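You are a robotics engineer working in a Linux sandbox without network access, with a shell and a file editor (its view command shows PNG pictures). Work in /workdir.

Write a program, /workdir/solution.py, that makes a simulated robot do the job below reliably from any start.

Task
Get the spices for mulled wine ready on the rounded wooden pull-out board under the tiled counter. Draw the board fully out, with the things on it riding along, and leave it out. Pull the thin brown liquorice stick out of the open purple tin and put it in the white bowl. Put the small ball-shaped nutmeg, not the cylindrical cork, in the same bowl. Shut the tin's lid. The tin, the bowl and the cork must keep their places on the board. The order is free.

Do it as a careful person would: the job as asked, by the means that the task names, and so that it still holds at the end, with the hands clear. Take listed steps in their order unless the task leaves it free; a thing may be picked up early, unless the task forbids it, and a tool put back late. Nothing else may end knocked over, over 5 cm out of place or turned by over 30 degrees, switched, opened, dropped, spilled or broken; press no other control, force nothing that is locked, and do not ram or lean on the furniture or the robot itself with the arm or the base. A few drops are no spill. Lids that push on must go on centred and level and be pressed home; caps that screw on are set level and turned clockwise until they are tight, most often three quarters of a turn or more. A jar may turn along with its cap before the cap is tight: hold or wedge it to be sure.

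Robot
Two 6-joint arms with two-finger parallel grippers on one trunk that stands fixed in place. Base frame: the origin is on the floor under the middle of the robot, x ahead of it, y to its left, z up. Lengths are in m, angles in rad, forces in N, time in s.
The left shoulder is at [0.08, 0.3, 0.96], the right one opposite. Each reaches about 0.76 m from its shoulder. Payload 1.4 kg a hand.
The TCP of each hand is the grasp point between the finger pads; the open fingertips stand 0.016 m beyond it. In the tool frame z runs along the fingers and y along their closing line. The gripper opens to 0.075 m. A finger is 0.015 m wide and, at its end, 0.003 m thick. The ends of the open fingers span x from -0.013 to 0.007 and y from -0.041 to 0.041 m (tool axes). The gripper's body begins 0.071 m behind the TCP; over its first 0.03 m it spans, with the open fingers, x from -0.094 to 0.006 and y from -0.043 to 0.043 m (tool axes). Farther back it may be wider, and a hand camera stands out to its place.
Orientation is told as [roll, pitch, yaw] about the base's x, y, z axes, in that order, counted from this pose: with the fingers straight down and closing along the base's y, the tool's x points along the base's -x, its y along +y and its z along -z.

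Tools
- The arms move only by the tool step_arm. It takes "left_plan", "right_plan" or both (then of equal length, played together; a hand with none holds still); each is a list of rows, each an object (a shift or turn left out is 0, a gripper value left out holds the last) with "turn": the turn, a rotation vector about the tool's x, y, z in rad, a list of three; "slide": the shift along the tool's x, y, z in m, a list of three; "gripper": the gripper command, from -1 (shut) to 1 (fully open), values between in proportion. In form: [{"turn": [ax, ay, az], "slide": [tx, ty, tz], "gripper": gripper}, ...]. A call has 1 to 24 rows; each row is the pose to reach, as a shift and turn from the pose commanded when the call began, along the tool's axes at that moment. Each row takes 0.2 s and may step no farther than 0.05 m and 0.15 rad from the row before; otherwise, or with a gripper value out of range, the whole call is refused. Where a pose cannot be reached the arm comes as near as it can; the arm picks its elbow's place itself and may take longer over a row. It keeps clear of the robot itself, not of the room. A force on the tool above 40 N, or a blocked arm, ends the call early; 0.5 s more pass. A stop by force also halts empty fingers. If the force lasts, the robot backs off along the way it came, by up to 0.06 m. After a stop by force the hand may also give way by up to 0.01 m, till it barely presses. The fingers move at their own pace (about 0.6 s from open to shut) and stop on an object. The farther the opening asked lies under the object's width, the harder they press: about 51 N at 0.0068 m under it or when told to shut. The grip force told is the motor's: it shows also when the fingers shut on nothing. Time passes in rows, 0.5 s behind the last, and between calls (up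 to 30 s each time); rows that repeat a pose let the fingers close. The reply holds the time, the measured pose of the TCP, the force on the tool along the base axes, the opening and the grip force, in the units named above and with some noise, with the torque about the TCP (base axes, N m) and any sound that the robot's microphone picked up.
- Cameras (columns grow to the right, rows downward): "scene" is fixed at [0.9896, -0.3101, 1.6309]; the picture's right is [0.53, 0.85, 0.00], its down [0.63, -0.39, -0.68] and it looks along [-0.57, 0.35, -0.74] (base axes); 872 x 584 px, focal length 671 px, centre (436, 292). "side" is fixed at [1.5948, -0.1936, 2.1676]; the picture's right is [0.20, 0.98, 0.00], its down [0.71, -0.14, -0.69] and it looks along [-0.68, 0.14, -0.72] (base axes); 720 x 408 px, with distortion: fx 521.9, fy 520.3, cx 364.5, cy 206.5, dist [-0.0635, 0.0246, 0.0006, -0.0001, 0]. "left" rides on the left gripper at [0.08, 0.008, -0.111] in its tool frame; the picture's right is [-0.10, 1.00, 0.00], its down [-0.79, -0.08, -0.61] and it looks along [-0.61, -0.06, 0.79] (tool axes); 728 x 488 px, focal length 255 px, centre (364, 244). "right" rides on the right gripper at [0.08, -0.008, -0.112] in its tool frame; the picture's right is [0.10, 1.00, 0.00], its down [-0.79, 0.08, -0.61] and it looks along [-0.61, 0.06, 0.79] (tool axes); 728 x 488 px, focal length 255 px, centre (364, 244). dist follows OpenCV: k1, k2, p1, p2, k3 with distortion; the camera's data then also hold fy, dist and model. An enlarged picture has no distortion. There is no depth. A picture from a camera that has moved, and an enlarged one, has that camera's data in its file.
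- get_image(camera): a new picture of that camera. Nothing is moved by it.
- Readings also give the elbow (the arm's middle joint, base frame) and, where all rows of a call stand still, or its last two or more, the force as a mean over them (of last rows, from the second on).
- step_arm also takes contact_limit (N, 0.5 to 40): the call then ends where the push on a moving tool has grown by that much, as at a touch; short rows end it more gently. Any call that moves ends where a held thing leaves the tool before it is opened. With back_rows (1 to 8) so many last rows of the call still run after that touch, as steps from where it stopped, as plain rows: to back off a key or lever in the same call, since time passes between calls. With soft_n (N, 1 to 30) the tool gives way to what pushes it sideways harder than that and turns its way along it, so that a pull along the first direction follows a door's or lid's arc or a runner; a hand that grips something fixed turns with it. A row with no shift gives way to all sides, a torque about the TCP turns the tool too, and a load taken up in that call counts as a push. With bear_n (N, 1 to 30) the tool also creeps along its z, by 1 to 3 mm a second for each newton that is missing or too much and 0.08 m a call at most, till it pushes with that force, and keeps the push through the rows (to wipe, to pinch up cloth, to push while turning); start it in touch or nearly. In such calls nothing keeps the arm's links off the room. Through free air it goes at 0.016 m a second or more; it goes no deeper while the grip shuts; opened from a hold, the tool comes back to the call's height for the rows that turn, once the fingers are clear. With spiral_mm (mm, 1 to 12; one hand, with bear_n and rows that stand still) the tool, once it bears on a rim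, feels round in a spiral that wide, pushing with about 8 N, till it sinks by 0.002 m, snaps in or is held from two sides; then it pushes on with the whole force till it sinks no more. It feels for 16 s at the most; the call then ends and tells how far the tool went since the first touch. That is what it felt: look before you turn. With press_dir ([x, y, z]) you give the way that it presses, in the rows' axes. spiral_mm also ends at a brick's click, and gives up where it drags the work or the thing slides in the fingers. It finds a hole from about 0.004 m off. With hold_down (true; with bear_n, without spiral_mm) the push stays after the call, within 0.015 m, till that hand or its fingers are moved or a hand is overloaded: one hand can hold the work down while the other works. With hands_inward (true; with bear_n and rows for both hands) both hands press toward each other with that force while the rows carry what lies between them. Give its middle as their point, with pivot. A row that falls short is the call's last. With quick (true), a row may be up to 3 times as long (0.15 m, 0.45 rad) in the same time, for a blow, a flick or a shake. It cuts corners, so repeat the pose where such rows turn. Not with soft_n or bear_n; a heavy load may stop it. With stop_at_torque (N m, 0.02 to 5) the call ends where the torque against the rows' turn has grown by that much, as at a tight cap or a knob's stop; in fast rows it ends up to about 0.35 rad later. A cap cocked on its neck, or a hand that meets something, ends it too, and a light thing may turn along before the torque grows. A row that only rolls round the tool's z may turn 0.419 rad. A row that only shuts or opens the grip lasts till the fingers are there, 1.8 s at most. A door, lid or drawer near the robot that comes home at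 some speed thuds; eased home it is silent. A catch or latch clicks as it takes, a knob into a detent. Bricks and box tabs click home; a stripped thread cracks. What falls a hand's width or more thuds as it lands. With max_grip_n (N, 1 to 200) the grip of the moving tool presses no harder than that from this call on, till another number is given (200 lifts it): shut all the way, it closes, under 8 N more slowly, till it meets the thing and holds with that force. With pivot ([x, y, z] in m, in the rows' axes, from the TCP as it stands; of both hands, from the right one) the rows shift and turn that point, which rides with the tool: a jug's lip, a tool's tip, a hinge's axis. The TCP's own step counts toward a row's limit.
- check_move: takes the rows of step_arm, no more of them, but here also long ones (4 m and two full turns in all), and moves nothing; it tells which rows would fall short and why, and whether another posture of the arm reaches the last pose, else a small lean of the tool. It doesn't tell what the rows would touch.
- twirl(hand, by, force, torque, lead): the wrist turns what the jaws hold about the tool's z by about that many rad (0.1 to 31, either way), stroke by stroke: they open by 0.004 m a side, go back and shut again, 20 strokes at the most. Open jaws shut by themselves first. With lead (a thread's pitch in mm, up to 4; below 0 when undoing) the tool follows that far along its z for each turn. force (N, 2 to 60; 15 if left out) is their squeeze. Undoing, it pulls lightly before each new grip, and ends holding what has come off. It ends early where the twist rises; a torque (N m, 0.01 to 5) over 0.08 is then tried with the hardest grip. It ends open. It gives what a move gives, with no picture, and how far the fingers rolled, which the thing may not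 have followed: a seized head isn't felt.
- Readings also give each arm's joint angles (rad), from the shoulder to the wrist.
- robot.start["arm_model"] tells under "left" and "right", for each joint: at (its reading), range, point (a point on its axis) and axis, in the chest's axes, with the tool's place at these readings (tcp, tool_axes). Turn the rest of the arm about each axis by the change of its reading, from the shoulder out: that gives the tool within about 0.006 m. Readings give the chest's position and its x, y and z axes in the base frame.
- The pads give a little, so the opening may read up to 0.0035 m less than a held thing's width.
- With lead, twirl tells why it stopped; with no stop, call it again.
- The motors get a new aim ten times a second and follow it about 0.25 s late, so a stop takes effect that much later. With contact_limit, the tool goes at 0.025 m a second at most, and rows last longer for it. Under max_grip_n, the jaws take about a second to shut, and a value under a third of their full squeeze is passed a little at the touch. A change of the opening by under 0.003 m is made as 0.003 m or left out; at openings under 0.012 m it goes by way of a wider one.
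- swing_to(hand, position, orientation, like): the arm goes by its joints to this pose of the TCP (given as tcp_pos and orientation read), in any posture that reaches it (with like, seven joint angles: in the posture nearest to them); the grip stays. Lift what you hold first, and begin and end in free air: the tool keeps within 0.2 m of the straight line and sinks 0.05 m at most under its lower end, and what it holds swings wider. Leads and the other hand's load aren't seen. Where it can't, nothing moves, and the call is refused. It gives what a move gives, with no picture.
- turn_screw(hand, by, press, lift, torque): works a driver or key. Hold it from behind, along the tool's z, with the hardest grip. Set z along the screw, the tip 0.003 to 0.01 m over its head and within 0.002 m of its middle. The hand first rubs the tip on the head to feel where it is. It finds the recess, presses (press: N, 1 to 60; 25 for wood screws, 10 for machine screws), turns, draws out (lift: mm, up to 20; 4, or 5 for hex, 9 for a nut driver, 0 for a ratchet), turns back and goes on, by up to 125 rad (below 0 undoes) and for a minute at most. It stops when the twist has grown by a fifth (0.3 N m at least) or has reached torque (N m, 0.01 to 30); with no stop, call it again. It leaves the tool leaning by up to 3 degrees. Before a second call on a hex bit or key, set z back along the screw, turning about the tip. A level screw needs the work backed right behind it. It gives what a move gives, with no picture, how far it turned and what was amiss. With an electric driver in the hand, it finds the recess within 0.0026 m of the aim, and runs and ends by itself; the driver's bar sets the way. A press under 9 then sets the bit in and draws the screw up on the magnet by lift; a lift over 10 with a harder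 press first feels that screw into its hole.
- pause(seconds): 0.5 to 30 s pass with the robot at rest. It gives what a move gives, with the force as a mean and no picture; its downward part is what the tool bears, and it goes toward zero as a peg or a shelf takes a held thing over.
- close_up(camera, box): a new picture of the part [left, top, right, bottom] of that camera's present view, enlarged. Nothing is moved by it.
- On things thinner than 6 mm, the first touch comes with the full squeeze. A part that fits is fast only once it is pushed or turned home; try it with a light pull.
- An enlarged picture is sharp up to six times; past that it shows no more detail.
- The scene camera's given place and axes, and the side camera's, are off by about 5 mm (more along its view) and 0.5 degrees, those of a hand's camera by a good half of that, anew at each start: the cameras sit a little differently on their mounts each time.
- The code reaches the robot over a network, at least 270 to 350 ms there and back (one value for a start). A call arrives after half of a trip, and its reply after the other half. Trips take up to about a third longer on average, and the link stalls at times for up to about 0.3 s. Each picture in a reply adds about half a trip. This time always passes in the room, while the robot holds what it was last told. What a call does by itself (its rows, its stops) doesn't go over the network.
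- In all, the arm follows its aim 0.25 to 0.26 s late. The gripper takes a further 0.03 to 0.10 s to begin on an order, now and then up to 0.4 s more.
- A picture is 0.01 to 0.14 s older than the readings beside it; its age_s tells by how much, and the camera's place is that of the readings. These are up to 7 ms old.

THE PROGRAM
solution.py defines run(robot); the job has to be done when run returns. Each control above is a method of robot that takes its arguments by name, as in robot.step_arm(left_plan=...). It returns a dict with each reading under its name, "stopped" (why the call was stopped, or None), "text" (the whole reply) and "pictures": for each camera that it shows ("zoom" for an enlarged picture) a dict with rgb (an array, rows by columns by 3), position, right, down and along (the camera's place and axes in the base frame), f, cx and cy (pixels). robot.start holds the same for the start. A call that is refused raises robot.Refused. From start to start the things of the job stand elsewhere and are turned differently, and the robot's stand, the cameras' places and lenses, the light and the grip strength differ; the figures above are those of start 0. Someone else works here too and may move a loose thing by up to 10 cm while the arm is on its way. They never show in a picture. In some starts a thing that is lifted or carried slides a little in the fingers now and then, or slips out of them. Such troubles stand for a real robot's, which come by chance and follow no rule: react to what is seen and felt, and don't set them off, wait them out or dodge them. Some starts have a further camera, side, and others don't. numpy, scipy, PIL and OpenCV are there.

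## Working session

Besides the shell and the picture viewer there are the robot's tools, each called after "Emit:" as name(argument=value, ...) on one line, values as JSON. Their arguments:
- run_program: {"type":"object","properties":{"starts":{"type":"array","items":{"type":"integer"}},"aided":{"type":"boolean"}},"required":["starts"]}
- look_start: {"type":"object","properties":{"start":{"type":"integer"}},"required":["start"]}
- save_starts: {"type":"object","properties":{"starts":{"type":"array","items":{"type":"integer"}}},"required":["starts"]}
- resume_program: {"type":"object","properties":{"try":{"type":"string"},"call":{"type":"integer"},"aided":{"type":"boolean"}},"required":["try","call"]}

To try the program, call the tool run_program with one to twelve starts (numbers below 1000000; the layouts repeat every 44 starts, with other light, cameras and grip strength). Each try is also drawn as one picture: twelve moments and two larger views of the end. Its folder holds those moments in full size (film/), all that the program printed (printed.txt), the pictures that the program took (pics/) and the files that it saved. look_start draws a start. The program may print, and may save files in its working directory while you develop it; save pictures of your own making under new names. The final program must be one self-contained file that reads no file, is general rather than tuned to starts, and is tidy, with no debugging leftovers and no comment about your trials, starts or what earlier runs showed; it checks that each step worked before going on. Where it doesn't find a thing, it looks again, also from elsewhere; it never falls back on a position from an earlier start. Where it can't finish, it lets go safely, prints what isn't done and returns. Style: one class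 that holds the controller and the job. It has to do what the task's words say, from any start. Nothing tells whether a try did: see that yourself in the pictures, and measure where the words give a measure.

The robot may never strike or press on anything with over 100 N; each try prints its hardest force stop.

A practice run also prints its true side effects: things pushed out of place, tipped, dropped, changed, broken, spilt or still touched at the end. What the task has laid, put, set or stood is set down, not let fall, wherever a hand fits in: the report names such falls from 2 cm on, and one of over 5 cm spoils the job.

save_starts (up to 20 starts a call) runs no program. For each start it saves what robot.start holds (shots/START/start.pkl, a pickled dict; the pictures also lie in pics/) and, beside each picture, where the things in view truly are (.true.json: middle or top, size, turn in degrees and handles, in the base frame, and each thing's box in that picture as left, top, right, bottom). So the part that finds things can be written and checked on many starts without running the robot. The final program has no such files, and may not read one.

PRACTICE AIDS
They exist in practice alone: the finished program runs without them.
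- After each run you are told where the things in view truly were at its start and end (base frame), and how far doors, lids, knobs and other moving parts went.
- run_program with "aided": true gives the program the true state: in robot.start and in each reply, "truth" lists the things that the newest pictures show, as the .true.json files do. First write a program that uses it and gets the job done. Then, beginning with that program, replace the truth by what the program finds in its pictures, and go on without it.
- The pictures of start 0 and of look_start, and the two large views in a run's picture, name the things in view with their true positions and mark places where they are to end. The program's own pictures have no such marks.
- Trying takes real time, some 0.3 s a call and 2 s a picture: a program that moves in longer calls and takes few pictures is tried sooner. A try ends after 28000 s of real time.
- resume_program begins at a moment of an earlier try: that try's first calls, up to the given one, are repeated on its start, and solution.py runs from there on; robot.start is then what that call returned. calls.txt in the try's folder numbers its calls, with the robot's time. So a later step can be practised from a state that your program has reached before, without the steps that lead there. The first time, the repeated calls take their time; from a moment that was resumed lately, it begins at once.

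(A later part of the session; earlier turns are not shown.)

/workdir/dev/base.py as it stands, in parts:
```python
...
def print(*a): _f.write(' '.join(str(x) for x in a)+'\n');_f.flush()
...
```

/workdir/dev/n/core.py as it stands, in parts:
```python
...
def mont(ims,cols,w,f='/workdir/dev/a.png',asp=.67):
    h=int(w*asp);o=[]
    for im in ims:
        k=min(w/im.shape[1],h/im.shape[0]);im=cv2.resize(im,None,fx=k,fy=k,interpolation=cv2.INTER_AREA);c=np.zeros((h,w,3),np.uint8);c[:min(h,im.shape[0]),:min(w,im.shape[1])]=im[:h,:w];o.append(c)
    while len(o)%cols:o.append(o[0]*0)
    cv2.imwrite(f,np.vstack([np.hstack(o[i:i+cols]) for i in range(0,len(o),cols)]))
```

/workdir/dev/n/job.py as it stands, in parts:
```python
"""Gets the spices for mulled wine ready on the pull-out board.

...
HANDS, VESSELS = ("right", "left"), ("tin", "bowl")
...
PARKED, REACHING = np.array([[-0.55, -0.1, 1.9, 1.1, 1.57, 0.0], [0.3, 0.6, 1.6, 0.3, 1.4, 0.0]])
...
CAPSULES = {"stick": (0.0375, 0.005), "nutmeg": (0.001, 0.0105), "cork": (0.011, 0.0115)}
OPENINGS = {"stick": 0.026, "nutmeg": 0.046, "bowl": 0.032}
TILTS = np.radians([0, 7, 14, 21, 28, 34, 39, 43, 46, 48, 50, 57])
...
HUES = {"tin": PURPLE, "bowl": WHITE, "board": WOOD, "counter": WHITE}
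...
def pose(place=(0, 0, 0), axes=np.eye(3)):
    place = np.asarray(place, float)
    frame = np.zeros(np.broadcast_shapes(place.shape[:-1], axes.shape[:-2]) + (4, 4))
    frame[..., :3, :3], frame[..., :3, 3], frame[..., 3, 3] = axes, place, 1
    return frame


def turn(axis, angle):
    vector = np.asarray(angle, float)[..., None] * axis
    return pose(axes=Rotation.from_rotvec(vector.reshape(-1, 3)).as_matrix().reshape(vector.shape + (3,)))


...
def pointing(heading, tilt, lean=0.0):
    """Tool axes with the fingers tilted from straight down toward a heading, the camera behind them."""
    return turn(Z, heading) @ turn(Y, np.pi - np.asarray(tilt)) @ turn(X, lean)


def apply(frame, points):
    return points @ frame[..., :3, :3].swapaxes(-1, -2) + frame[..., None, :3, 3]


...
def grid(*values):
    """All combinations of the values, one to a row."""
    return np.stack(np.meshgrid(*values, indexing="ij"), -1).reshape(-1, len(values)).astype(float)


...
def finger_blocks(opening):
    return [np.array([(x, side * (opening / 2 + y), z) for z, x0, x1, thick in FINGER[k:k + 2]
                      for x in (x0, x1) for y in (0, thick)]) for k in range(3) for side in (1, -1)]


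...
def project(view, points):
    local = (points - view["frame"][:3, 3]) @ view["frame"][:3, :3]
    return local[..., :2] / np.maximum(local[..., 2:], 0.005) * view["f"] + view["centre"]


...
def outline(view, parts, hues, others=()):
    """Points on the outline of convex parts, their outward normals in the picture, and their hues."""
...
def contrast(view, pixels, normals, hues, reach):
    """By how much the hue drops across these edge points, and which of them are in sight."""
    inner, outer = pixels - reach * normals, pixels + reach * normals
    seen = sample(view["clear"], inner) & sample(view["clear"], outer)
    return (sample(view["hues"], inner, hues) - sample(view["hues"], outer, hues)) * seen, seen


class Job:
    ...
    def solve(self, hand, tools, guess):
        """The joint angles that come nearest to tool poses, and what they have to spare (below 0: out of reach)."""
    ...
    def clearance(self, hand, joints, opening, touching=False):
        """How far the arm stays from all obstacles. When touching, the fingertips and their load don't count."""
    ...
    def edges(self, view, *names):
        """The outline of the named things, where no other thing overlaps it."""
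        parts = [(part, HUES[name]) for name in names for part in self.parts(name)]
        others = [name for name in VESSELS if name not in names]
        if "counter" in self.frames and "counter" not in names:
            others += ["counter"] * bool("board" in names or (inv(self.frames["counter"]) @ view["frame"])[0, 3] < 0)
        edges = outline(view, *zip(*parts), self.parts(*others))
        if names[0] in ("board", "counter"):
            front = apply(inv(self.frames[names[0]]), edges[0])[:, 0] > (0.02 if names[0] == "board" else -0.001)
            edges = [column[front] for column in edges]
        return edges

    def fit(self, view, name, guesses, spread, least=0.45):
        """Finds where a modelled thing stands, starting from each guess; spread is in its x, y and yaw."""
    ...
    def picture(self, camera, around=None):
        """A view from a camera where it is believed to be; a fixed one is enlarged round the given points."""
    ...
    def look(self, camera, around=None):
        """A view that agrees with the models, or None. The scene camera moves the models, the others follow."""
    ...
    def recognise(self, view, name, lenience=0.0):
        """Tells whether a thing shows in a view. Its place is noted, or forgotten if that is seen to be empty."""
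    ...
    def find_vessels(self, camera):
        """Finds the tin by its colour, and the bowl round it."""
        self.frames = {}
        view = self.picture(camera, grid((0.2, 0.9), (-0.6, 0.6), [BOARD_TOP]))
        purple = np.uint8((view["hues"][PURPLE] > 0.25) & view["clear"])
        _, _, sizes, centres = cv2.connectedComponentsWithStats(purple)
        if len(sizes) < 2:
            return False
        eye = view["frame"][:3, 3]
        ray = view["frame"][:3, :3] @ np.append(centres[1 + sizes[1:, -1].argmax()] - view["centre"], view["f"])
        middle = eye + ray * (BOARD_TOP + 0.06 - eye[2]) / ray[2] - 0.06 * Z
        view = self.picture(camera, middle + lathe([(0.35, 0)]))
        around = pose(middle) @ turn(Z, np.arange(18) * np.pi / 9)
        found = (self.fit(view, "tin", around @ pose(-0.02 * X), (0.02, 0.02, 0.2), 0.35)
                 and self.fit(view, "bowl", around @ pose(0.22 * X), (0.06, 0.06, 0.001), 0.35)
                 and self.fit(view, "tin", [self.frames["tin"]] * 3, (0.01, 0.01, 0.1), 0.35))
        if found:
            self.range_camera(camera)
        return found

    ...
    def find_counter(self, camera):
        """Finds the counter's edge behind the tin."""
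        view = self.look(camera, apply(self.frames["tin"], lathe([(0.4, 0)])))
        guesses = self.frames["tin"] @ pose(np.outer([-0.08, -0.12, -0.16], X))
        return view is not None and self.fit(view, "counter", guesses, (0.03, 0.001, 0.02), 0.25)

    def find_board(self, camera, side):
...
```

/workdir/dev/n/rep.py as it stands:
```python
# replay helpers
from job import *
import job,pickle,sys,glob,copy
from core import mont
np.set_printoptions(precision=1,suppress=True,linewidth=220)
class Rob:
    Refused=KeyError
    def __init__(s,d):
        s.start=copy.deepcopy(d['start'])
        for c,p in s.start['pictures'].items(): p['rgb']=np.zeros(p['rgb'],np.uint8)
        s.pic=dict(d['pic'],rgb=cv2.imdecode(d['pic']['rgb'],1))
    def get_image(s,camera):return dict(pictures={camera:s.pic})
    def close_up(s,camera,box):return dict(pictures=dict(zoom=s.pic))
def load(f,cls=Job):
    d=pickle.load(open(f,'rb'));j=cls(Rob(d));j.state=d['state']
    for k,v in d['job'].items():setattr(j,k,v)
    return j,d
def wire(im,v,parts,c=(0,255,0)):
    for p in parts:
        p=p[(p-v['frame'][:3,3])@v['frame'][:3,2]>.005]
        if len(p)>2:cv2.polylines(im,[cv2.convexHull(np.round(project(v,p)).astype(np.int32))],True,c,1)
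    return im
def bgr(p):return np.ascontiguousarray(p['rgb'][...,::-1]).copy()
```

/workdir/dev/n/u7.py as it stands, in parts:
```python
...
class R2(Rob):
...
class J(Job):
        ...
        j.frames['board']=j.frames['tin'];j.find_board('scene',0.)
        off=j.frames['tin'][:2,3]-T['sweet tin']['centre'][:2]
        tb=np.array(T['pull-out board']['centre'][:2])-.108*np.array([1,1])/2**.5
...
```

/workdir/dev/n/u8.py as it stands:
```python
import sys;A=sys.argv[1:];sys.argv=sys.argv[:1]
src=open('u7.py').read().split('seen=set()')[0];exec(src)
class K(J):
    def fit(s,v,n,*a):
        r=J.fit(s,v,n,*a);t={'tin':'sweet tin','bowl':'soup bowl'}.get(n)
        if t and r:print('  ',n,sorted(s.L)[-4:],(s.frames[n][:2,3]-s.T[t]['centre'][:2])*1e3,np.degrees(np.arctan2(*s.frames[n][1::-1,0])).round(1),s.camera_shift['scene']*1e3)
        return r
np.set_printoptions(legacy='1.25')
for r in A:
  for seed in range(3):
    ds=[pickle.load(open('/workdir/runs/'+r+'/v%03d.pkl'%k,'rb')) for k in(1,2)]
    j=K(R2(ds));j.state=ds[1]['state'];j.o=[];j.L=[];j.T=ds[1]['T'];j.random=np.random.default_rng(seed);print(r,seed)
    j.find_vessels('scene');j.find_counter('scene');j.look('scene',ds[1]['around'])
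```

```bash
cd /workdir/dev/n; export OMP_NUM_THREADS=1 OPENBLAS_NUM_THREADS=1; python3 - <<'E'
s=open('job.py').read()
a=s[s.index('        """The outline of the named things, where no other thing overlaps it."""'):s.index('        edges = outline(view, *zip(*parts), self.parts(*others))')]
s=s.replace(a,'''        """The outline of the named things, where no other thing hides it."""
        parts = [(part, HUES[name]) for name in names for part in self.parts(name)]
        away = {name: norm((frame - view["frame"])[:2, 3]) for name, frame in self.frames.items() if name in VESSELS}
        others = [name for name in away if name not in names and away[name] < away.get(names[0], np.inf)]
        if "counter" in self.frames and "counter" not in names:
            if "board" in names or (inv(self.frames["counter"]) @ view["frame"])[0, 3] < 0:
                others.append("counter")
''')
a=s[s.index('        found = (self.fit(view, "tin", around'):s.index('        if found:\n            self.range_camera')]
s=s.replace(a,'''        found = (self.fit(view, "tin", around @ pose(-0.02 * X), (0.02, 0.02, 0.2), 0.35)
                 and self.fit(view, "bowl", around @ pose(0.22 * X), (0.06, 0.06, 0.001), 0.35))
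''')
open('job.py','w').write(s)
E
cat > u9.py <<'E'
import sys;A=sys.argv[1:];sys.argv=sys.argv[:1]
exec(open('u7.py').read().split('seen=set()')[0])
np.set_printoptions(legacy='1.25')
ims=[]
for r in A:
    ds=[pickle.load(open('/workdir/runs/'+r+'/v%03d.pkl'%k,'rb')) for k in(1,2)]
    j=J(R2(ds));j.state=ds[1]['state'];j.o=[];j.L=[];j.find_vessels('scene')
    for seed in range(5):
        j.frames.pop('counter',0);j.random=np.random.default_rng(seed);j.find_counter('scene');print(r,j.L,(inv(j.frames['tin'])@j.frames['counter'])[0,3].round(3))
    v=j.look('scene',ds[1]['around']);im=bgr(j.robot.pic);wire(im,v,j.parts('tin','bowl','counter'));ims.append(im)
mont(ims,2,750)
E
python3 u9.py 034_start70 058_start83; python3 u8.py 058_start83 | head -7
```

```text
034_start70 [(121, 125), (47, 134), (73, 107)] -0.122
034_start70 [(119, 124), (41, 110), (140, 144)] -0.122
034_start70 [(126, 130), (43, 129), (36, 111)] -0.122
034_start70 [(121, 125), (105, 110), (90, 129)] -0.122
034_start70 [(119, 124), (118, 122), (105, 150)] -0.122
058_start83 [(82, 82), (117, 117), (95, 95)] -0.074
058_start83 [(82, 82), (127, 127), (88, 88)] -0.074
058_start83 [(82, 82), (112, 112), (100, 100)] -0.074
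058_start83 [(88, 88), (115, 115), (106, 106)] -0.074
058_start83 [(88, 88), (115, 115), (106, 106)] -0.074
058_start83 0
   tin [(57, 136), (61, 166), (80, 171), (115, 174)] [1.8 5.9] -135.0 [0. 0. 0.]
   bowl [(69, 85), (69, 91), (72, 97), (77, 103)] [3.  7.4] -40.0 [0. 0. 0.]
   tin [(120, 180)] [1.7 5.5] -135.1 [ 0.  -0.  -0.1]
   bowl [(70, 72)] [2.9 7.3] -40.0 [ 0.  -0.  -0.1]
   tin [(117, 139)] [1.7 5.5] -135.1 [ 0.  -0.  -0.1]
   bowl [(70, 72)] [2.9 7.3] -40.0 [ 0.  -0.  -0.1]
```

```bash
cd /workdir/dev/n; export OMP_NUM_THREADS=1 OPENBLAS_NUM_THREADS=1; python3 - <<'E'
s=open('job.py').read()
a='''        guesses = self.frames["tin"] @ pose(np.outer([-0.08, -0.12, -0.16], X))
        return view is not None and self.fit(view, "counter", guesses, (0.03, 0.001, 0.02), 0.25)
'''
assert a in s
s=s.replace(a,'''        guesses = self.frames["tin"] @ pose(np.outer(np.arange(-0.2, -0.05, 0.015), X))
        return view is not None and self.fit(view, "counter", guesses, (0.015, 0.001, 0.02), 0.25)
''')
open('job.py','w').write(s)
E
cat > u10.py <<'E'
import sys;A=sys.argv[1:];sys.argv=sys.argv[:1]
exec(open('u7.py').read().split('seen=set()')[0])
np.set_printoptions(legacy='1.25')
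ims=[]
for r in A:
    ds=[pickle.load(open('/workdir/runs/'+r+'/v%03d.pkl'%k,'rb')) for k in(1,2)]
    j=J(R2(ds));j.state=ds[1]['state'];j.o=[];j.L=[];j.find_vessels('scene');j.find_counter('scene');print(r,j.L)
    T=ds[1]['T'];off=j.frames['tin'][:2,3]-T['sweet tin']['centre'][:2]
    tb=np.array(T['pull-out board']['centre'][:2])-.108*np.array([1,1])/2**.5+off
    j.frames['board']=pose([*tb,.8],j.frames['counter'][:3,:3])
    v=j.look('scene',ds[1]['around']);im=bgr(j.robot.pic)
    j.fit(v,'board',[j.frames['board']],(.005,.005,.001),0)
    p,nr,h=j.edges(v,'board');px=project(v,p);dr=np.max([contrast(v,px+o*nr,nr,h,2)[0] for o in(-2,-1,0,1,2)],0);seen=contrast(v,px,nr,h,2)[1]
    for q,x,s in zip(px,dr,seen):cv2.circle(im,(int(q[0]),int(q[1])),1,(255,0,0) if not s else (0,255,0) if x>.146 else (0,255,255) if x>.08 else (0,0,255),-1)
    cv2.putText(im,r+' %.2f'%j.o[-1][2],(4,24),0,.8,(0,255,255),2);ims.append(im)
mont(ims,3,560)
E
python3 u10.py 059_start79 059_start43 059_start121 058_start200 058_start175 058_start131 052_start68 052_start118 044_start95
```

```text
059_start79 [(91, 117), (118, 152), (106, 136), (109, 120), (121, 132), (110, 121), (134, 147), (110, 119), (112, 126), (121, 133), (89, 98)]
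059_start43 [(113, 146), (115, 134), (105, 127), (105, 126), (123, 131), (97, 118), (118, 126), (112, 122), (122, 129), (95, 115), (19, 83)]
059_start121 [(106, 163), (107, 133), (90, 146), (100, 153), (128, 158), (121, 151), (130, 167), (123, 153), (130, 154), (110, 144), (98, 121)]
058_start200 [(92, 116), (91, 114), (115, 118), (123, 127), (120, 122), (115, 117), (126, 129), (143, 145), (110, 114), (115, 118), (60, 106)]
058_start175 [(89, 115), (95, 123), (91, 117), (110, 116), (108, 115), (115, 125), (109, 117), (106, 114), (109, 120), (20, 115), (16, 78)]
058_start131 [(92, 128), (113, 151), (90, 132), (122, 123), (128, 131), (122, 123), (131, 133), (127, 128), (134, 136), (12, 110), (54, 97)]
052_start68 [(108, 108), (133, 133), (123, 123), (119, 119), (121, 121), (120, 120), (109, 109), (117, 117), (122, 122), (80, 80), (1, 84)]
052_start118 [(14, 60), (20, 60), (114, 116), (134, 137), (123, 126), (138, 141), (115, 118), (138, 141), (126, 129), (1, 82), (1, 79)]
044_start95 [(25, 60), (30, 60), (126, 130), (142, 143), (134, 137), (121, 125), (121, 124), (130, 133), (141, 142), (83, 85), (1, 90)]
```

View /workdir/dev/a.png

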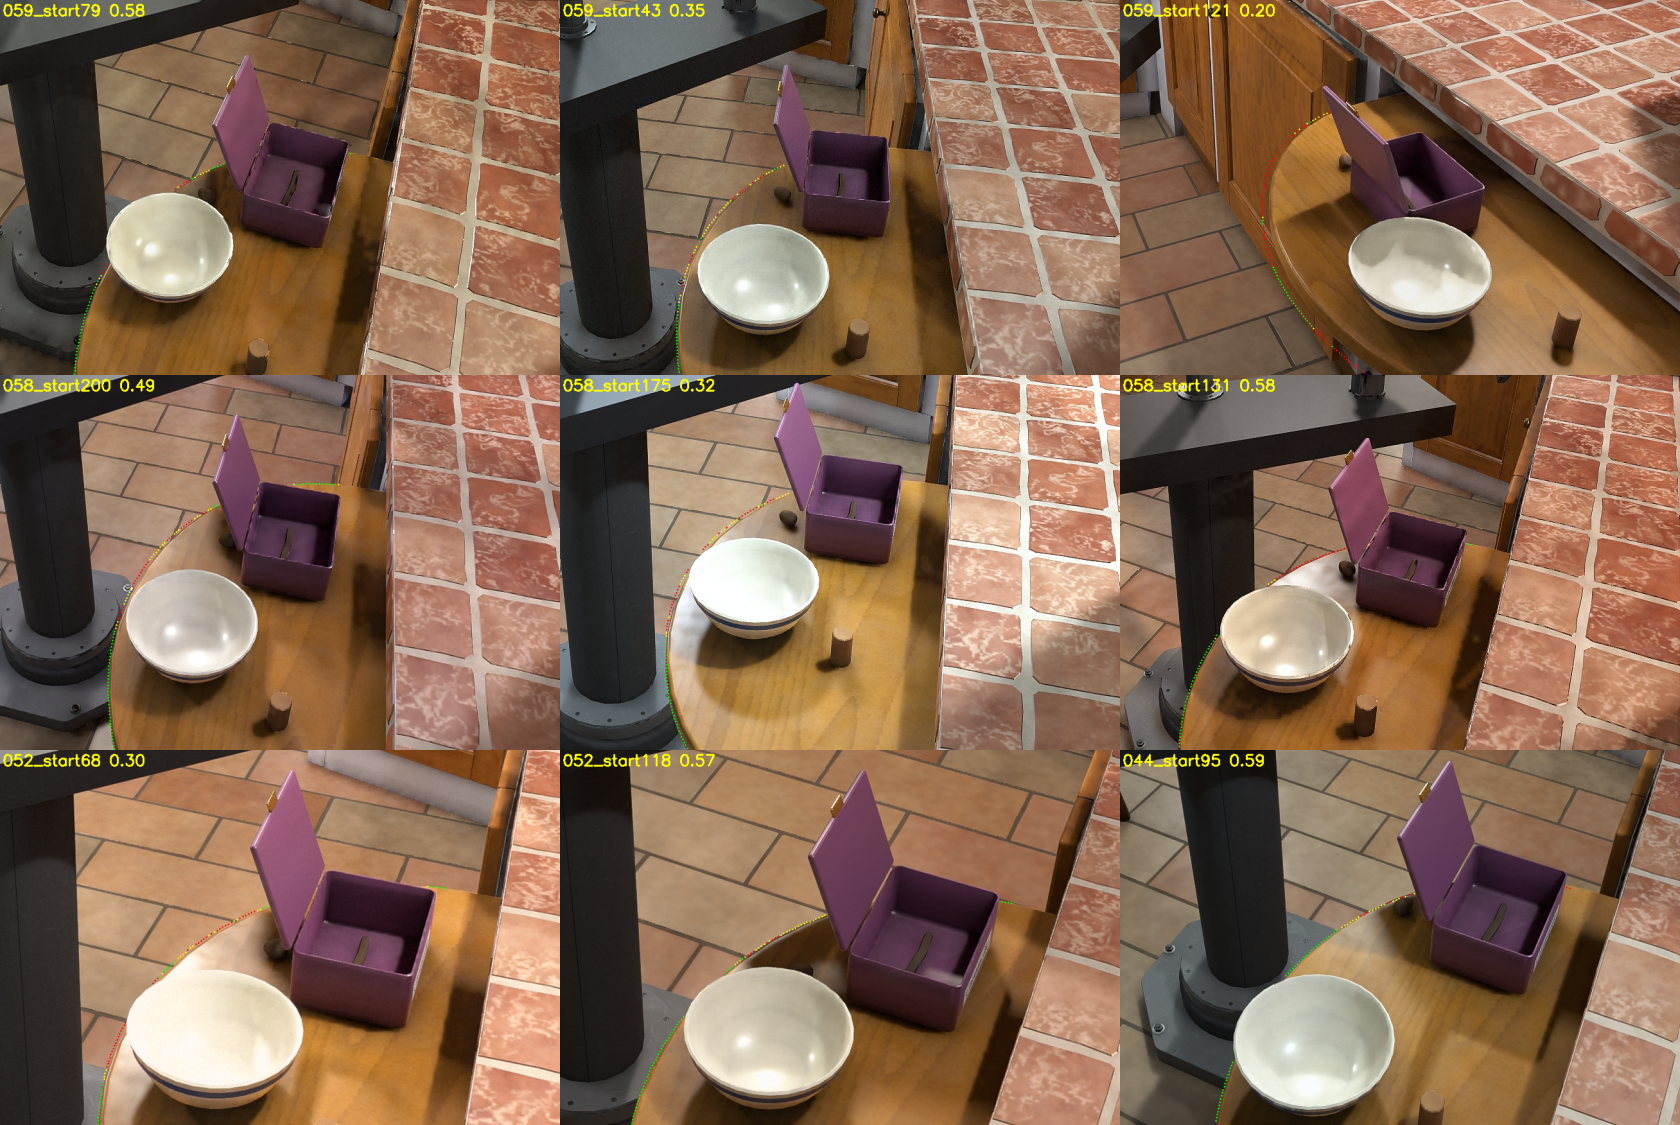

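```bash
cd /workdir/dev/n; export OMP_NUM_THREADS=1 OPENBLAS_NUM_THREADS=1; cat > u11.py <<'E'
import sys;A=sys.argv[1:];sys.argv=sys.argv[:1]
exec(open('u7.py').read().split('seen=set()')[0])
seen=set();R=[]
for pat in A:
  for r in sorted(glob.glob('/workdir/runs/'+pat))[::-1]:
    n=r.split('start')[1]
    if n in seen or not glob.glob(r+'/v003.pkl'):continue
    ds=[pickle.load(open(r+'/v%03d.pkl'%k,'rb')) for k in(1,2)]
    if ds[0]['camera']!='scene' or 'survey' not in ds[1]['caller']:continue
    seen.add(n);j=J(R2(ds));j.state=ds[1]['state'];j.o=[];j.L=[]
    assert j.find_vessels('scene') and j.find_counter('scene');T=ds[1]['T']
    off=j.frames['tin'][:2,3]-T['sweet tin']['centre'][:2];tb=np.array(T['pull-out board']['centre'][:2])-.108*np.array([1,1])/2**.5+off
    x=apply(inv(j.frames['counter']),np.array([[*tb,.8]]))[0,0];yaw=lambda n:np.degrees(np.arctan2(*j.frames[n][1::-1,0]))+135
    R.append([x*1e3,yaw('counter'),yaw('tin'),j.o[-1][2]*100,1e3*norm(j.frames['bowl'][:2,3]-T['soup bowl']['centre'][:2]-off)])
    if abs(x-.032)>.012 or abs(yaw('counter'))>1.5 or R[-1][-1]>7:print(r[14:],np.array(R[-1]))
print(len(R));print(np.percentile(np.array(R),[0,3,10,50,90,97,100],axis=0).T)
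E
time timeout 570 python3 u11.py '05[2-9]_*' '04[45]_*' '03[0-9]_*'
```

```text
059_start85 [45.8  1.8 -0.  94.1  1.3]
059_start80 [ 34.5   1.8  -0.5 100.    3.5]
059_start79 [36.3  1.8  0.1 91.2  3.2]
059_start78 [41.8  1.6 -0.1 96.2  2.1]
059_start43 [45.5  1.4 -0.6 93.9  1.9]
059_start123 [35.7  1.7 -0.1 88.   2.3]
059_start120 [53.8  1.5 -0.5 86.2  1.9]
058_start86 [35.5  1.7 -0.4 93.3  2.8]
058_start81 [51.1  1.  -1.  86.2  2.5]
058_start77 [34.4  1.8  0.4 93.2  2. ]
058_start76 [34.4  1.7  0.4 88.9  1.7]
058_start200 [42.3  1.7 -0.1 98.6  0.7]
058_start175 [37.6  1.6 -0.7 92.   4.5]
058_start131 [33.1  1.5 -0.4 98.5  0.5]
057_start7 [33.1  1.5 -0.4 97.9  1.4]
057_start18 [119.7   0.3   0.9  73.2   4.5]
056_start219 [54.1  1.8 -0.8 91.9  1.6]
056_start206 [33.9  1.9 -0.3 90.9  1.4]
056_start201 [48.5  1.2 -1.1 92.5  1. ]
052_start152 [33.8  1.9  0.1 99.3  1.7]
052_start119 [ 37.3   1.5  -0.9 100.    4. ]
052_start118 [32.2  1.7  0.4 97.9  2.9]
052_start112 [48.2  1.1 -1.  87.1  0.6]
052_start111 [44.6  1.9  0.8 87.1  2.9]
052_start106 [44.4  1.5 -0.  88.   2.5]
045_start99 [45.6  1.6  0.6 88.2  1.9]
045_start110 [46.9  1.2 -0.7 83.   1.1]
045_start108 [48.8  1.6 -0.7 95.5  2.3]
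045_start105 [45.9  1.  -1.3 75.8  1.4]
045_start103 [35.4  1.5 -0.2 93.2  1.7]
045_start102 [33.3  1.6 -0.1 92.4  4.7]
045_start101 [51.   1.6 -0.1 80.6  1. ]
045_start100 [52.3  2.1 -0.5 86.4  0.7]
044_start98 [50.9  1.5  0.2 81.2  1.7]
044_start95 [33.5  1.6 -0.2 99.3  2.5]
044_start94 [35.   1.6  0.3 86.1  2.9]
044_start92 [36.1  2.  -0.4 90.1  1.6]
044_start90 [54.5  1.  -1.7 92.3  2.3]
044_start89 [47.9  2.1  0.1 88.1  0.9]
044_start88 [48.5  1.2 -1.3 87.7  1. ]
034_start74 [45.   0.7 -1.1 89.6  2.5]
034_start64 [55.6  2.   0.2 87.8  2.3]
034_start63 [39.1  1.9 -0.1 96.2  1.4]
034_start62 [46.4  2.1 -0.1 89.5  3.6]
034_start61 [48.7  2.1  0.2 93.   0.3]
034_start55 [45.6  1.9 -0.1 91.9  1.7]
033_start67 [ 36.4   1.6   0.  100.    0.3]
030_start58 [51.6  2.1 -0.  94.8  0.8]
030_start50 [54.   1.9 -0.4 86.4  1.5]
88
[[ 24.   30.7  32.2  36.2  51.1  54.3 119.7]
 [ -0.3  -0.1   0.8   1.5   1.9   2.1   2.1]
 [ -1.7  -1.3  -1.1  -0.4   0.3   0.8   1.3]
 [ 62.5  77.   85.   92.5 100.  100.  100. ]
 [  0.1   0.3   0.7   1.6   3.    4.5   6.4]]
real	4m24.346s
user	4m22.586s
sys	0m1.133s
```

```bash
cd /workdir/dev/n; export OMP_NUM_THREADS=1 OPENBLAS_NUM_THREADS=1; cat > u12.py <<'E'
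from rep import *
j,d=load('/workdir/runs/059_start123/v035.pkl');j.look('scene',d['around'])
j.things['stick']=pose([.566-.008,-.074+.0005,.805])@turn(Z,np.radians(-54))
j,d=load('/workdir/runs/059_start123/v034.pkl');v=j.look('scene',d['around']);j.recognise(v,'stick')
print({n:f[:3,3] for n,f in j.things.items()},{n:f[:3,3]*1e3 for n,f in j.frames.items()})
frame=j.things['stick'];name='stick'
for hand in HANDS:
    headings, leans, along = np.add.outer([0, np.pi], [-0.25, 0, 0.25]).ravel(), range(-5, 6), range(-3, 4)
    G=grid(headings, np.r_[-TILTS[1:6],TILTS], leans, along) * [1, 1, 0.14, 0.01];heading, tilt, lean, along = G.T
    tools = frame @ pose(np.outer(along, X)) @ pointing(heading, tilt, lean) @ pose([0.004, 0, -0.008])
    tips = apply(tools, np.vstack(finger_blocks(OPENINGS[name])[:2]))[..., 2].min(1)
    tools[:, 2, 3] += frame[2, 3] - CAPSULES[name][1] - tips
    q,sl=j.solve(hand,tools,REACHING);ok=sl>0
    for op in(.026,.02):
        gap=j.clearance(hand,q[ok],op,True);o=np.argsort(-gap)[:6]
        print(hand,op,ok.sum(),len(ok))
        for k in o:print('   ',np.degrees(G[ok][k,:3]),G[ok][k,3],'gap %.1f slack %.2f'%(gap[k]*1e3,sl[ok][k]))
E
python3 u12.py
```

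```text
{'cork': array([ 0.6, -0.1,  0.8]), 'nutmeg': array([ 0.5, -0.1,  0.8]), 'stick': array([ 0.6, -0.1,  0.8])} {'tin': array([441.1,  80.5, 800. ]), 'counter': array([634.9, 263.1, 800. ]), 'board': array([646.7,  -8.5, 800. ]), 'bowl': array([ 482.2, -126.8,  800. ])}
right 0.026 3212 7854
    [194.3  14.  -40.1] 0.02 gap 1.5 slack 0.91
    [14.3 14.  40.1] 0.02 gap 1.4 slack 0.29
    [180.    7.  -32.1] 0.0 gap 1.4 slack 0.65
    [ 0.   7.  32.1] -0.01 gap 1.1 slack 0.43
    [-14.3  21.   32.1] -0.02 gap 1.1 slack 0.74
    [194.3  21.  -32.1] 0.01 gap 0.9 slack 0.95
right 0.02 3212 7854
    [ 0.   7.  32.1] -0.01 gap 0.3 slack 0.43
    [-14.3  28.   32.1] -0.03 gap 0.2 slack 0.76
    [180.    7.  -32.1] 0.0 gap 0.2 slack 0.65
    [ 0.  21.  32.1] 0.0 gap 0.0 slack 0.51
    [ 0.  14.  32.1] 0.0 gap -0.0 slack 0.48
    [194.3  48.    0. ] 0.03 gap -0.2 slack 0.39
left 0.026 1054 7854
    [194.3  39.    8. ] 0.03 gap 1.6 slack 0.60
    [180.  48.   0.] 0.03 gap 0.3 slack 0.88
    [180.  46.   8.] 0.03 gap -0.4 slack 0.68
    [194.3  39.  -24.1] -0.01 gap -0.6 slack 0.06
    [180.  39.   0.] 0.03 gap -0.6 slack 0.59
    [180.  39.   8.] 0.03 gap -0.7 slack 0.40
left 0.02 1054 7854
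    [194.3  39.    8. ] 0.03 gap 1.6 slack 0.60
    [194.3  39.    8. ] 0.02 gap 1.4 slack 0.50
    [180.  39.   0.] 0.03 gap 1.0 slack 0.59
    [180.  48.   0.] 0.03 gap 0.3 slack 0.88
    [194.3  48.    0. ] 0.03 gap -0.2 slack 0.95
    [194.3  34.  -32.1] 0.02 gap -0.4 slack 0.14
```

```bash
cd /workdir/dev/n; export OMP_NUM_THREADS=1 OPENBLAS_NUM_THREADS=1; cat > u13.py <<'E'
import sys;A=sys.argv[1:];sys.argv=sys.argv[:1]
exec(open('u7.py').read().split('seen=set()')[0])
np.set_printoptions(legacy='1.25')
ims=[]
for r in A:
    ds=[pickle.load(open('/workdir/runs/'+r+'/v%03d.pkl'%k,'rb')) for k in(1,2)]
    j=J(R2(ds));j.state=ds[1]['state'];j.o=[];j.L=[];j.find_vessels('scene');j.find_counter('scene');print(r,j.L)
    v=j.look('scene',ds[1]['around']);im=bgr(j.robot.pic)
    p,nr,h=j.edges(v,'counter');px=project(v,p);dr=np.max([contrast(v,px+o*nr,nr,h,2)[0] for o in(-2,-1,0,1,2)],0);seen=contrast(v,px,nr,h,2)[1]
    for q,x,s in zip(px,dr,seen):cv2.circle(im,(int(q[0]),int(q[1])),2,(255,0,0) if not s else (0,255,0) if x>.146 else (0,255,255) if x>.08 else (0,0,255),-1)
    cv2.putText(im,r,(4,24),0,.8,(0,255,255),2);ims.append(im)
mont(ims,2,800)
E
python3 u13.py 057_start18 059_start120 059_start80 044_start90
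```

```text
057_start18 [(73, 101), (81, 108), (93, 127), (82, 103), (77, 101), (84, 110), (90, 116), (35, 107), (77, 108), (26, 80), (15, 71)]
059_start120 [(96, 132), (129, 155), (120, 147), (116, 138), (144, 167), (118, 141), (111, 135), (104, 125), (129, 153), (43, 126), (15, 96)]
059_start80 [(111, 143), (95, 121), (116, 148), (101, 131), (97, 128), (121, 121), (130, 130), (122, 122), (133, 133), (116, 116), (84, 84)]
044_start90 [(35, 64), (131, 142), (119, 133), (126, 136), (118, 127), (116, 127), (120, 128), (116, 128), (123, 129), (6, 123), (7, 87)]
```

View /workdir/dev/a.png

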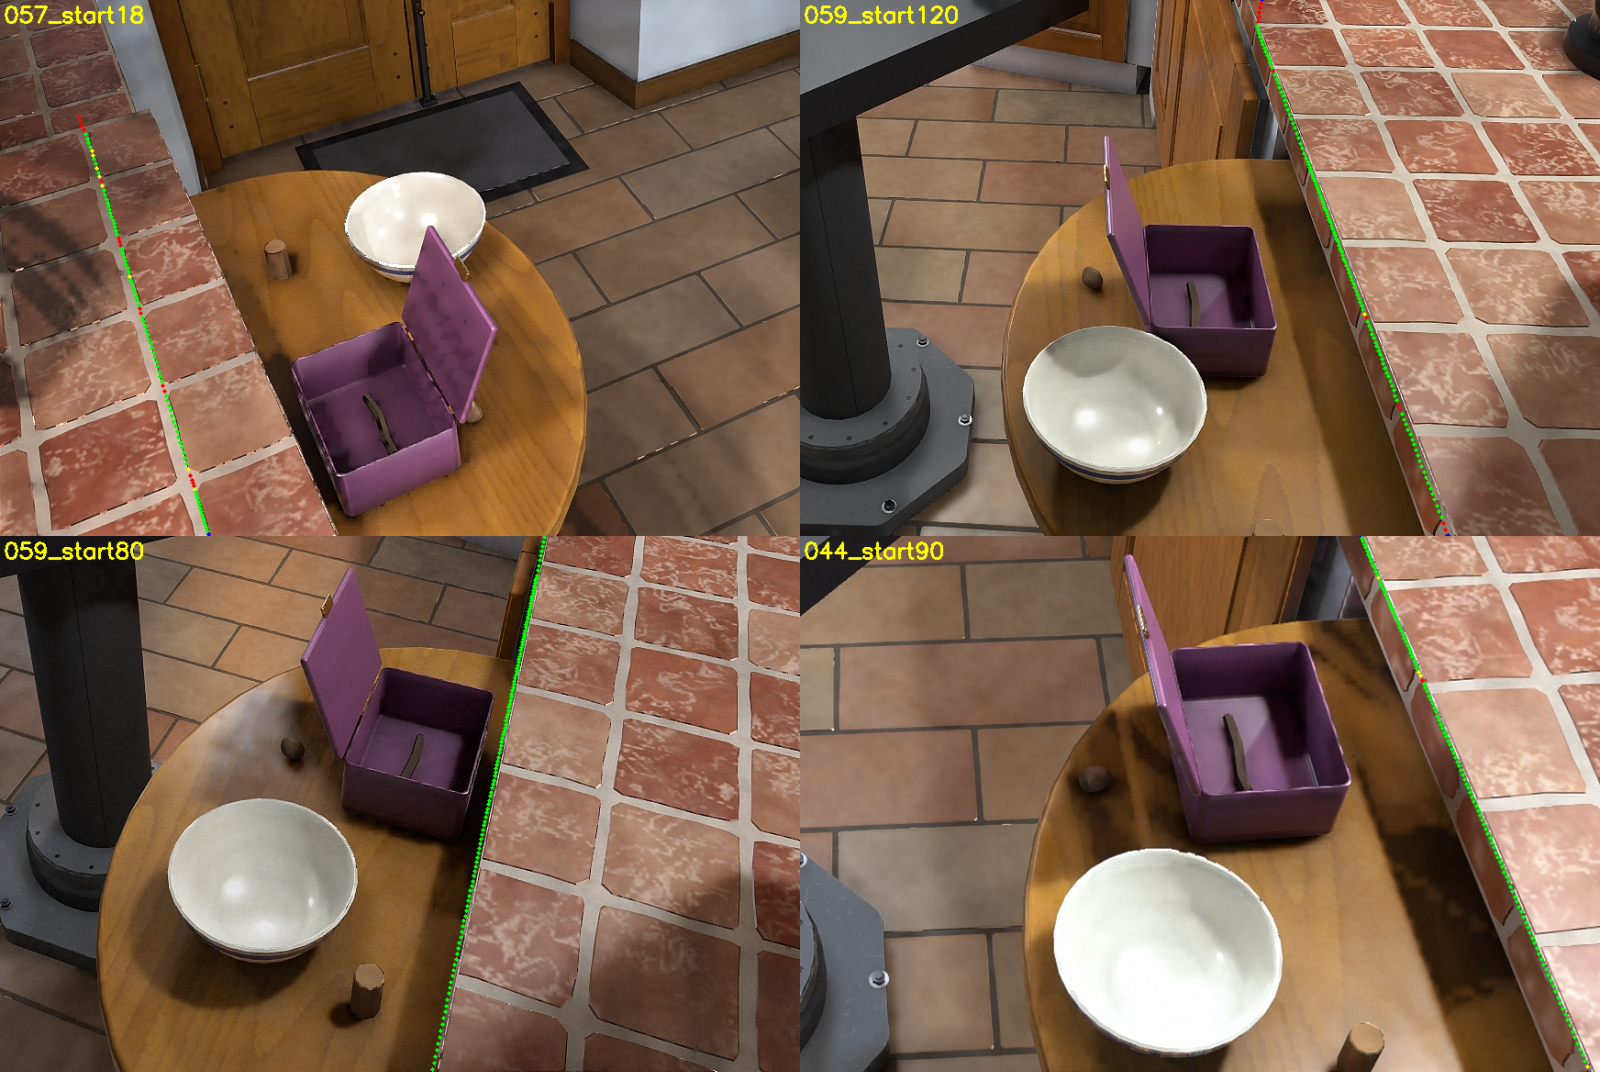

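```bash
cd /workdir/dev/n; export OMP_NUM_THREADS=1 OPENBLAS_NUM_THREADS=1; cat > u14.py <<'E'
import sys;A=sys.argv[1:];sys.argv=sys.argv[:1]
exec(open('u7.py').read().split('seen=set()')[0])
seen=set();C={}
for pat in A:
  for r in sorted(glob.glob('/workdir/runs/'+pat))[::-1]:
    n=r.split('start')[1]
    if n in seen or not glob.glob(r+'/v003.pkl'):continue
    ds=[pickle.load(open(r+'/v%03d.pkl'%k,'rb')) for k in(1,2)]
    if ds[0]['camera']!='scene' or 'survey' not in ds[1]['caller']:continue
    seen.add(n);j=J(R2(ds));j.state=ds[1]['state'];j.o=[];j.L=[]
    assert j.find_vessels('scene');j.look('scene',ds[1]['around']);C[r]=(j.frames,j.camera_shift)
pickle.dump(C,open('u14.pkl','wb'))
E
time python3 u14.py '05[2-9]_*' '04[45]_*' '03[0-9]_*'
cat > u15.py <<'E'
import sys;A=sys.argv[1:];sys.argv=sys.argv[:1]
exec(open('u7.py').read().split('seen=set()')[0])
C=pickle.load(open('u14.pkl','rb'));R={a:[] for a in A}
for r,(fr,sh) in C.items():
    j,d=load(r+'/v002.pkl',J);j.o=[];j.L=[];j.camera_shift=sh;j.frames=dict(fr);v=j.picture('scene',d['around']);T=d['T'];h0=v['hues'].copy()
    off=fr['tin'][:2,3]-T['sweet tin']['centre'][:2];tb=np.array(T['pull-out board']['centre'][:2])-.108*np.array([1,1])/2**.5+off
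    red,green,blue=np.moveaxis(v['logs'],-1,0)
    for a in A:
        v['hues'][WHITE]={'white':blue/2,'wood':-h0[WOOD],'half':-h0[WOOD]/2,'mix':-h0[WOOD]/2+blue/6,'mix2':-h0[WOOD]*.7+blue/8,'cl':-np.maximum(h0[WOOD],.25)}[a];j.frames=dict(fr)
        j.fit(v,'counter',fr['tin']@pose(np.outer([-.08,-.11,-.14,-.17],X)),(.02,.001,.02),0)
        x=apply(inv(j.frames['counter']),np.array([[*tb,.8]]))[0,0];yaw=np.degrees(np.arctan2(*j.frames['counter'][1::-1,0]))+135
        R[a].append([x*1e3,yaw,j.o[-1][2]*100])
for a in A:
    print(a);print(np.percentile(np.array(R[a]),[0,3,10,25,50,75,90,97,100],axis=0).T)
    print([(r[14:],np.round(x)) for r,x in zip(C,R[a]) if not 22<x[0]<44 or x[2]<30][:8])
E
time python3 u15.py wood half mix cl
```

```text
wood
[[ 18.2  28.1  31.7  32.8  34.4  35.1  35.9  36.5  37.3]
 [ -1.1  -0.    0.9   1.2   1.5   1.7   1.9   2.1   2.2]
 [  0.9  56.8  62.6  70.   78.6  89.   94.6  99.5 100. ]]
[('030_start59', array([18., -1.,  1.]))]
half
[[23.1 27.3 31.6 32.7 34.2 35.1 35.9 36.5 39.9]
 [-1.1 -0.1  0.5  1.1  1.4  1.6  1.9  2.1  2.1]
 [ 8.8 21.  37.7 49.  59.7 71.  82.9 97.7 99.2]]
[('057_start205', array([40.,  1.,  9.])), ('057_start18', array([24., -1., 29.])), ('055_start87', array([33.,  1., 26.])), ('052_start113', array([30.,  0., 22.])), ('030_start59', array([29., -1., 13.])), ('030_start56', array([33.,  1., 20.]))]
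mix
[[ 23.6  30.6  32.   33.   34.5  35.6  37.3  43.3  45.9]
 [ -0.2   0.1   0.9   1.2   1.5   1.7   1.9   2.    2.1]
 [ 67.1  70.3  74.7  80.4  86.7  95.2 100.  100.  100. ]]
[('045_start99', array([44.,  1., 72.])), ('044_start89', array([46.,  2., 68.])), ('034_start55', array([44.,  2., 80.]))]
cl
[[ 10.6  27.5  31.4  32.6  34.1  35.   35.6  36.1  37. ]
 [ -1.2  -0.    1.    1.2   1.5   1.7   1.9   2.1   2.1]
 [  0.8  43.2  55.2  62.7  69.5  80.1  92.6  97.7 100. ]]
[('030_start59', array([11., -1.,  1.]))]
real	3m23.464s
user	3m22.035s
sys	0m1.021s

real	1m23.220s
user	1m22.973s
sys	0m0.172s
```

```bash
cd /workdir/dev/n; export OMP_NUM_THREADS=1 OPENBLAS_NUM_THREADS=1; sed -i "s/'cl':/'mix3':-h0[WOOD]*.7+blue\/6,'mix4':-h0[WOOD]+blue\/5,'mix5':-(green-blue)*.7+blue\/6,'cl':/" u15.py; python3 u15.py mix2 mix3 mix4 mix5
```

```text
mix2
[[ 23.4  30.6  31.9  32.9  34.5  35.4  36.4  41.   50.5]
 [ -0.1   0.2   0.9   1.2   1.5   1.7   1.8   2.    2.1]
 [ 63.4  67.9  75.4  79.2  85.8  93.2  98.9 100.  100. ]]
[('058_start81', array([50.,  1., 83.]))]
mix3
[[ 23.4  30.6  31.9  32.9  34.6  35.5  37.3  44.   50.5]
 [ -0.2   0.2   0.9   1.2   1.5   1.7   1.8   2.    2.1]
 [ 67.1  71.   77.4  80.6  87.4  95.9  99.5 100.  100. ]]
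[('058_start81', array([50.,  1., 88.])), ('045_start99', array([44.,  2., 81.])), ('044_start89', array([46.,  2., 81.])), ('034_start55', array([44.,  2., 86.]))]
mix4
[[ 23.4  30.6  31.9  33.   34.6  35.9  40.8  48.2  50.5]
 [ -1.1  -0.1   0.4   1.1   1.4   1.6   1.8   2.    2.1]
 [ 51.2  57.3  70.4  82.3  89.3  97.2 100.  100.  100. ]]
[('058_start81', array([51.,  1., 88.])), ('052_start112', array([48.,  1., 89.])), ('045_start108', array([47.,  2., 89.])), ('045_start100', array([50.,  2., 89.])), ('044_start98', array([49.,  1., 88.])), ('034_start74', array([45.,  1., 83.])), ('034_start61', array([47.,  2., 85.])), ('034_start55', array([44.,  2., 89.]))]
mix5
[[ 23.4  30.6  32.   32.9  34.6  35.5  37.8  44.   50.5]
 [ -0.1   0.2   0.9   1.2   1.5   1.7   1.8   2.    2.1]
 [ 67.1  70.1  76.3  82.1  88.1  96.1 100.  100.  100. ]]
[('058_start81', array([50.,  1., 88.])), ('045_start99', array([44.,  2., 81.])), ('044_start89', array([46.,  2., 82.])), ('034_start55', array([44.,  2., 86.]))]
```

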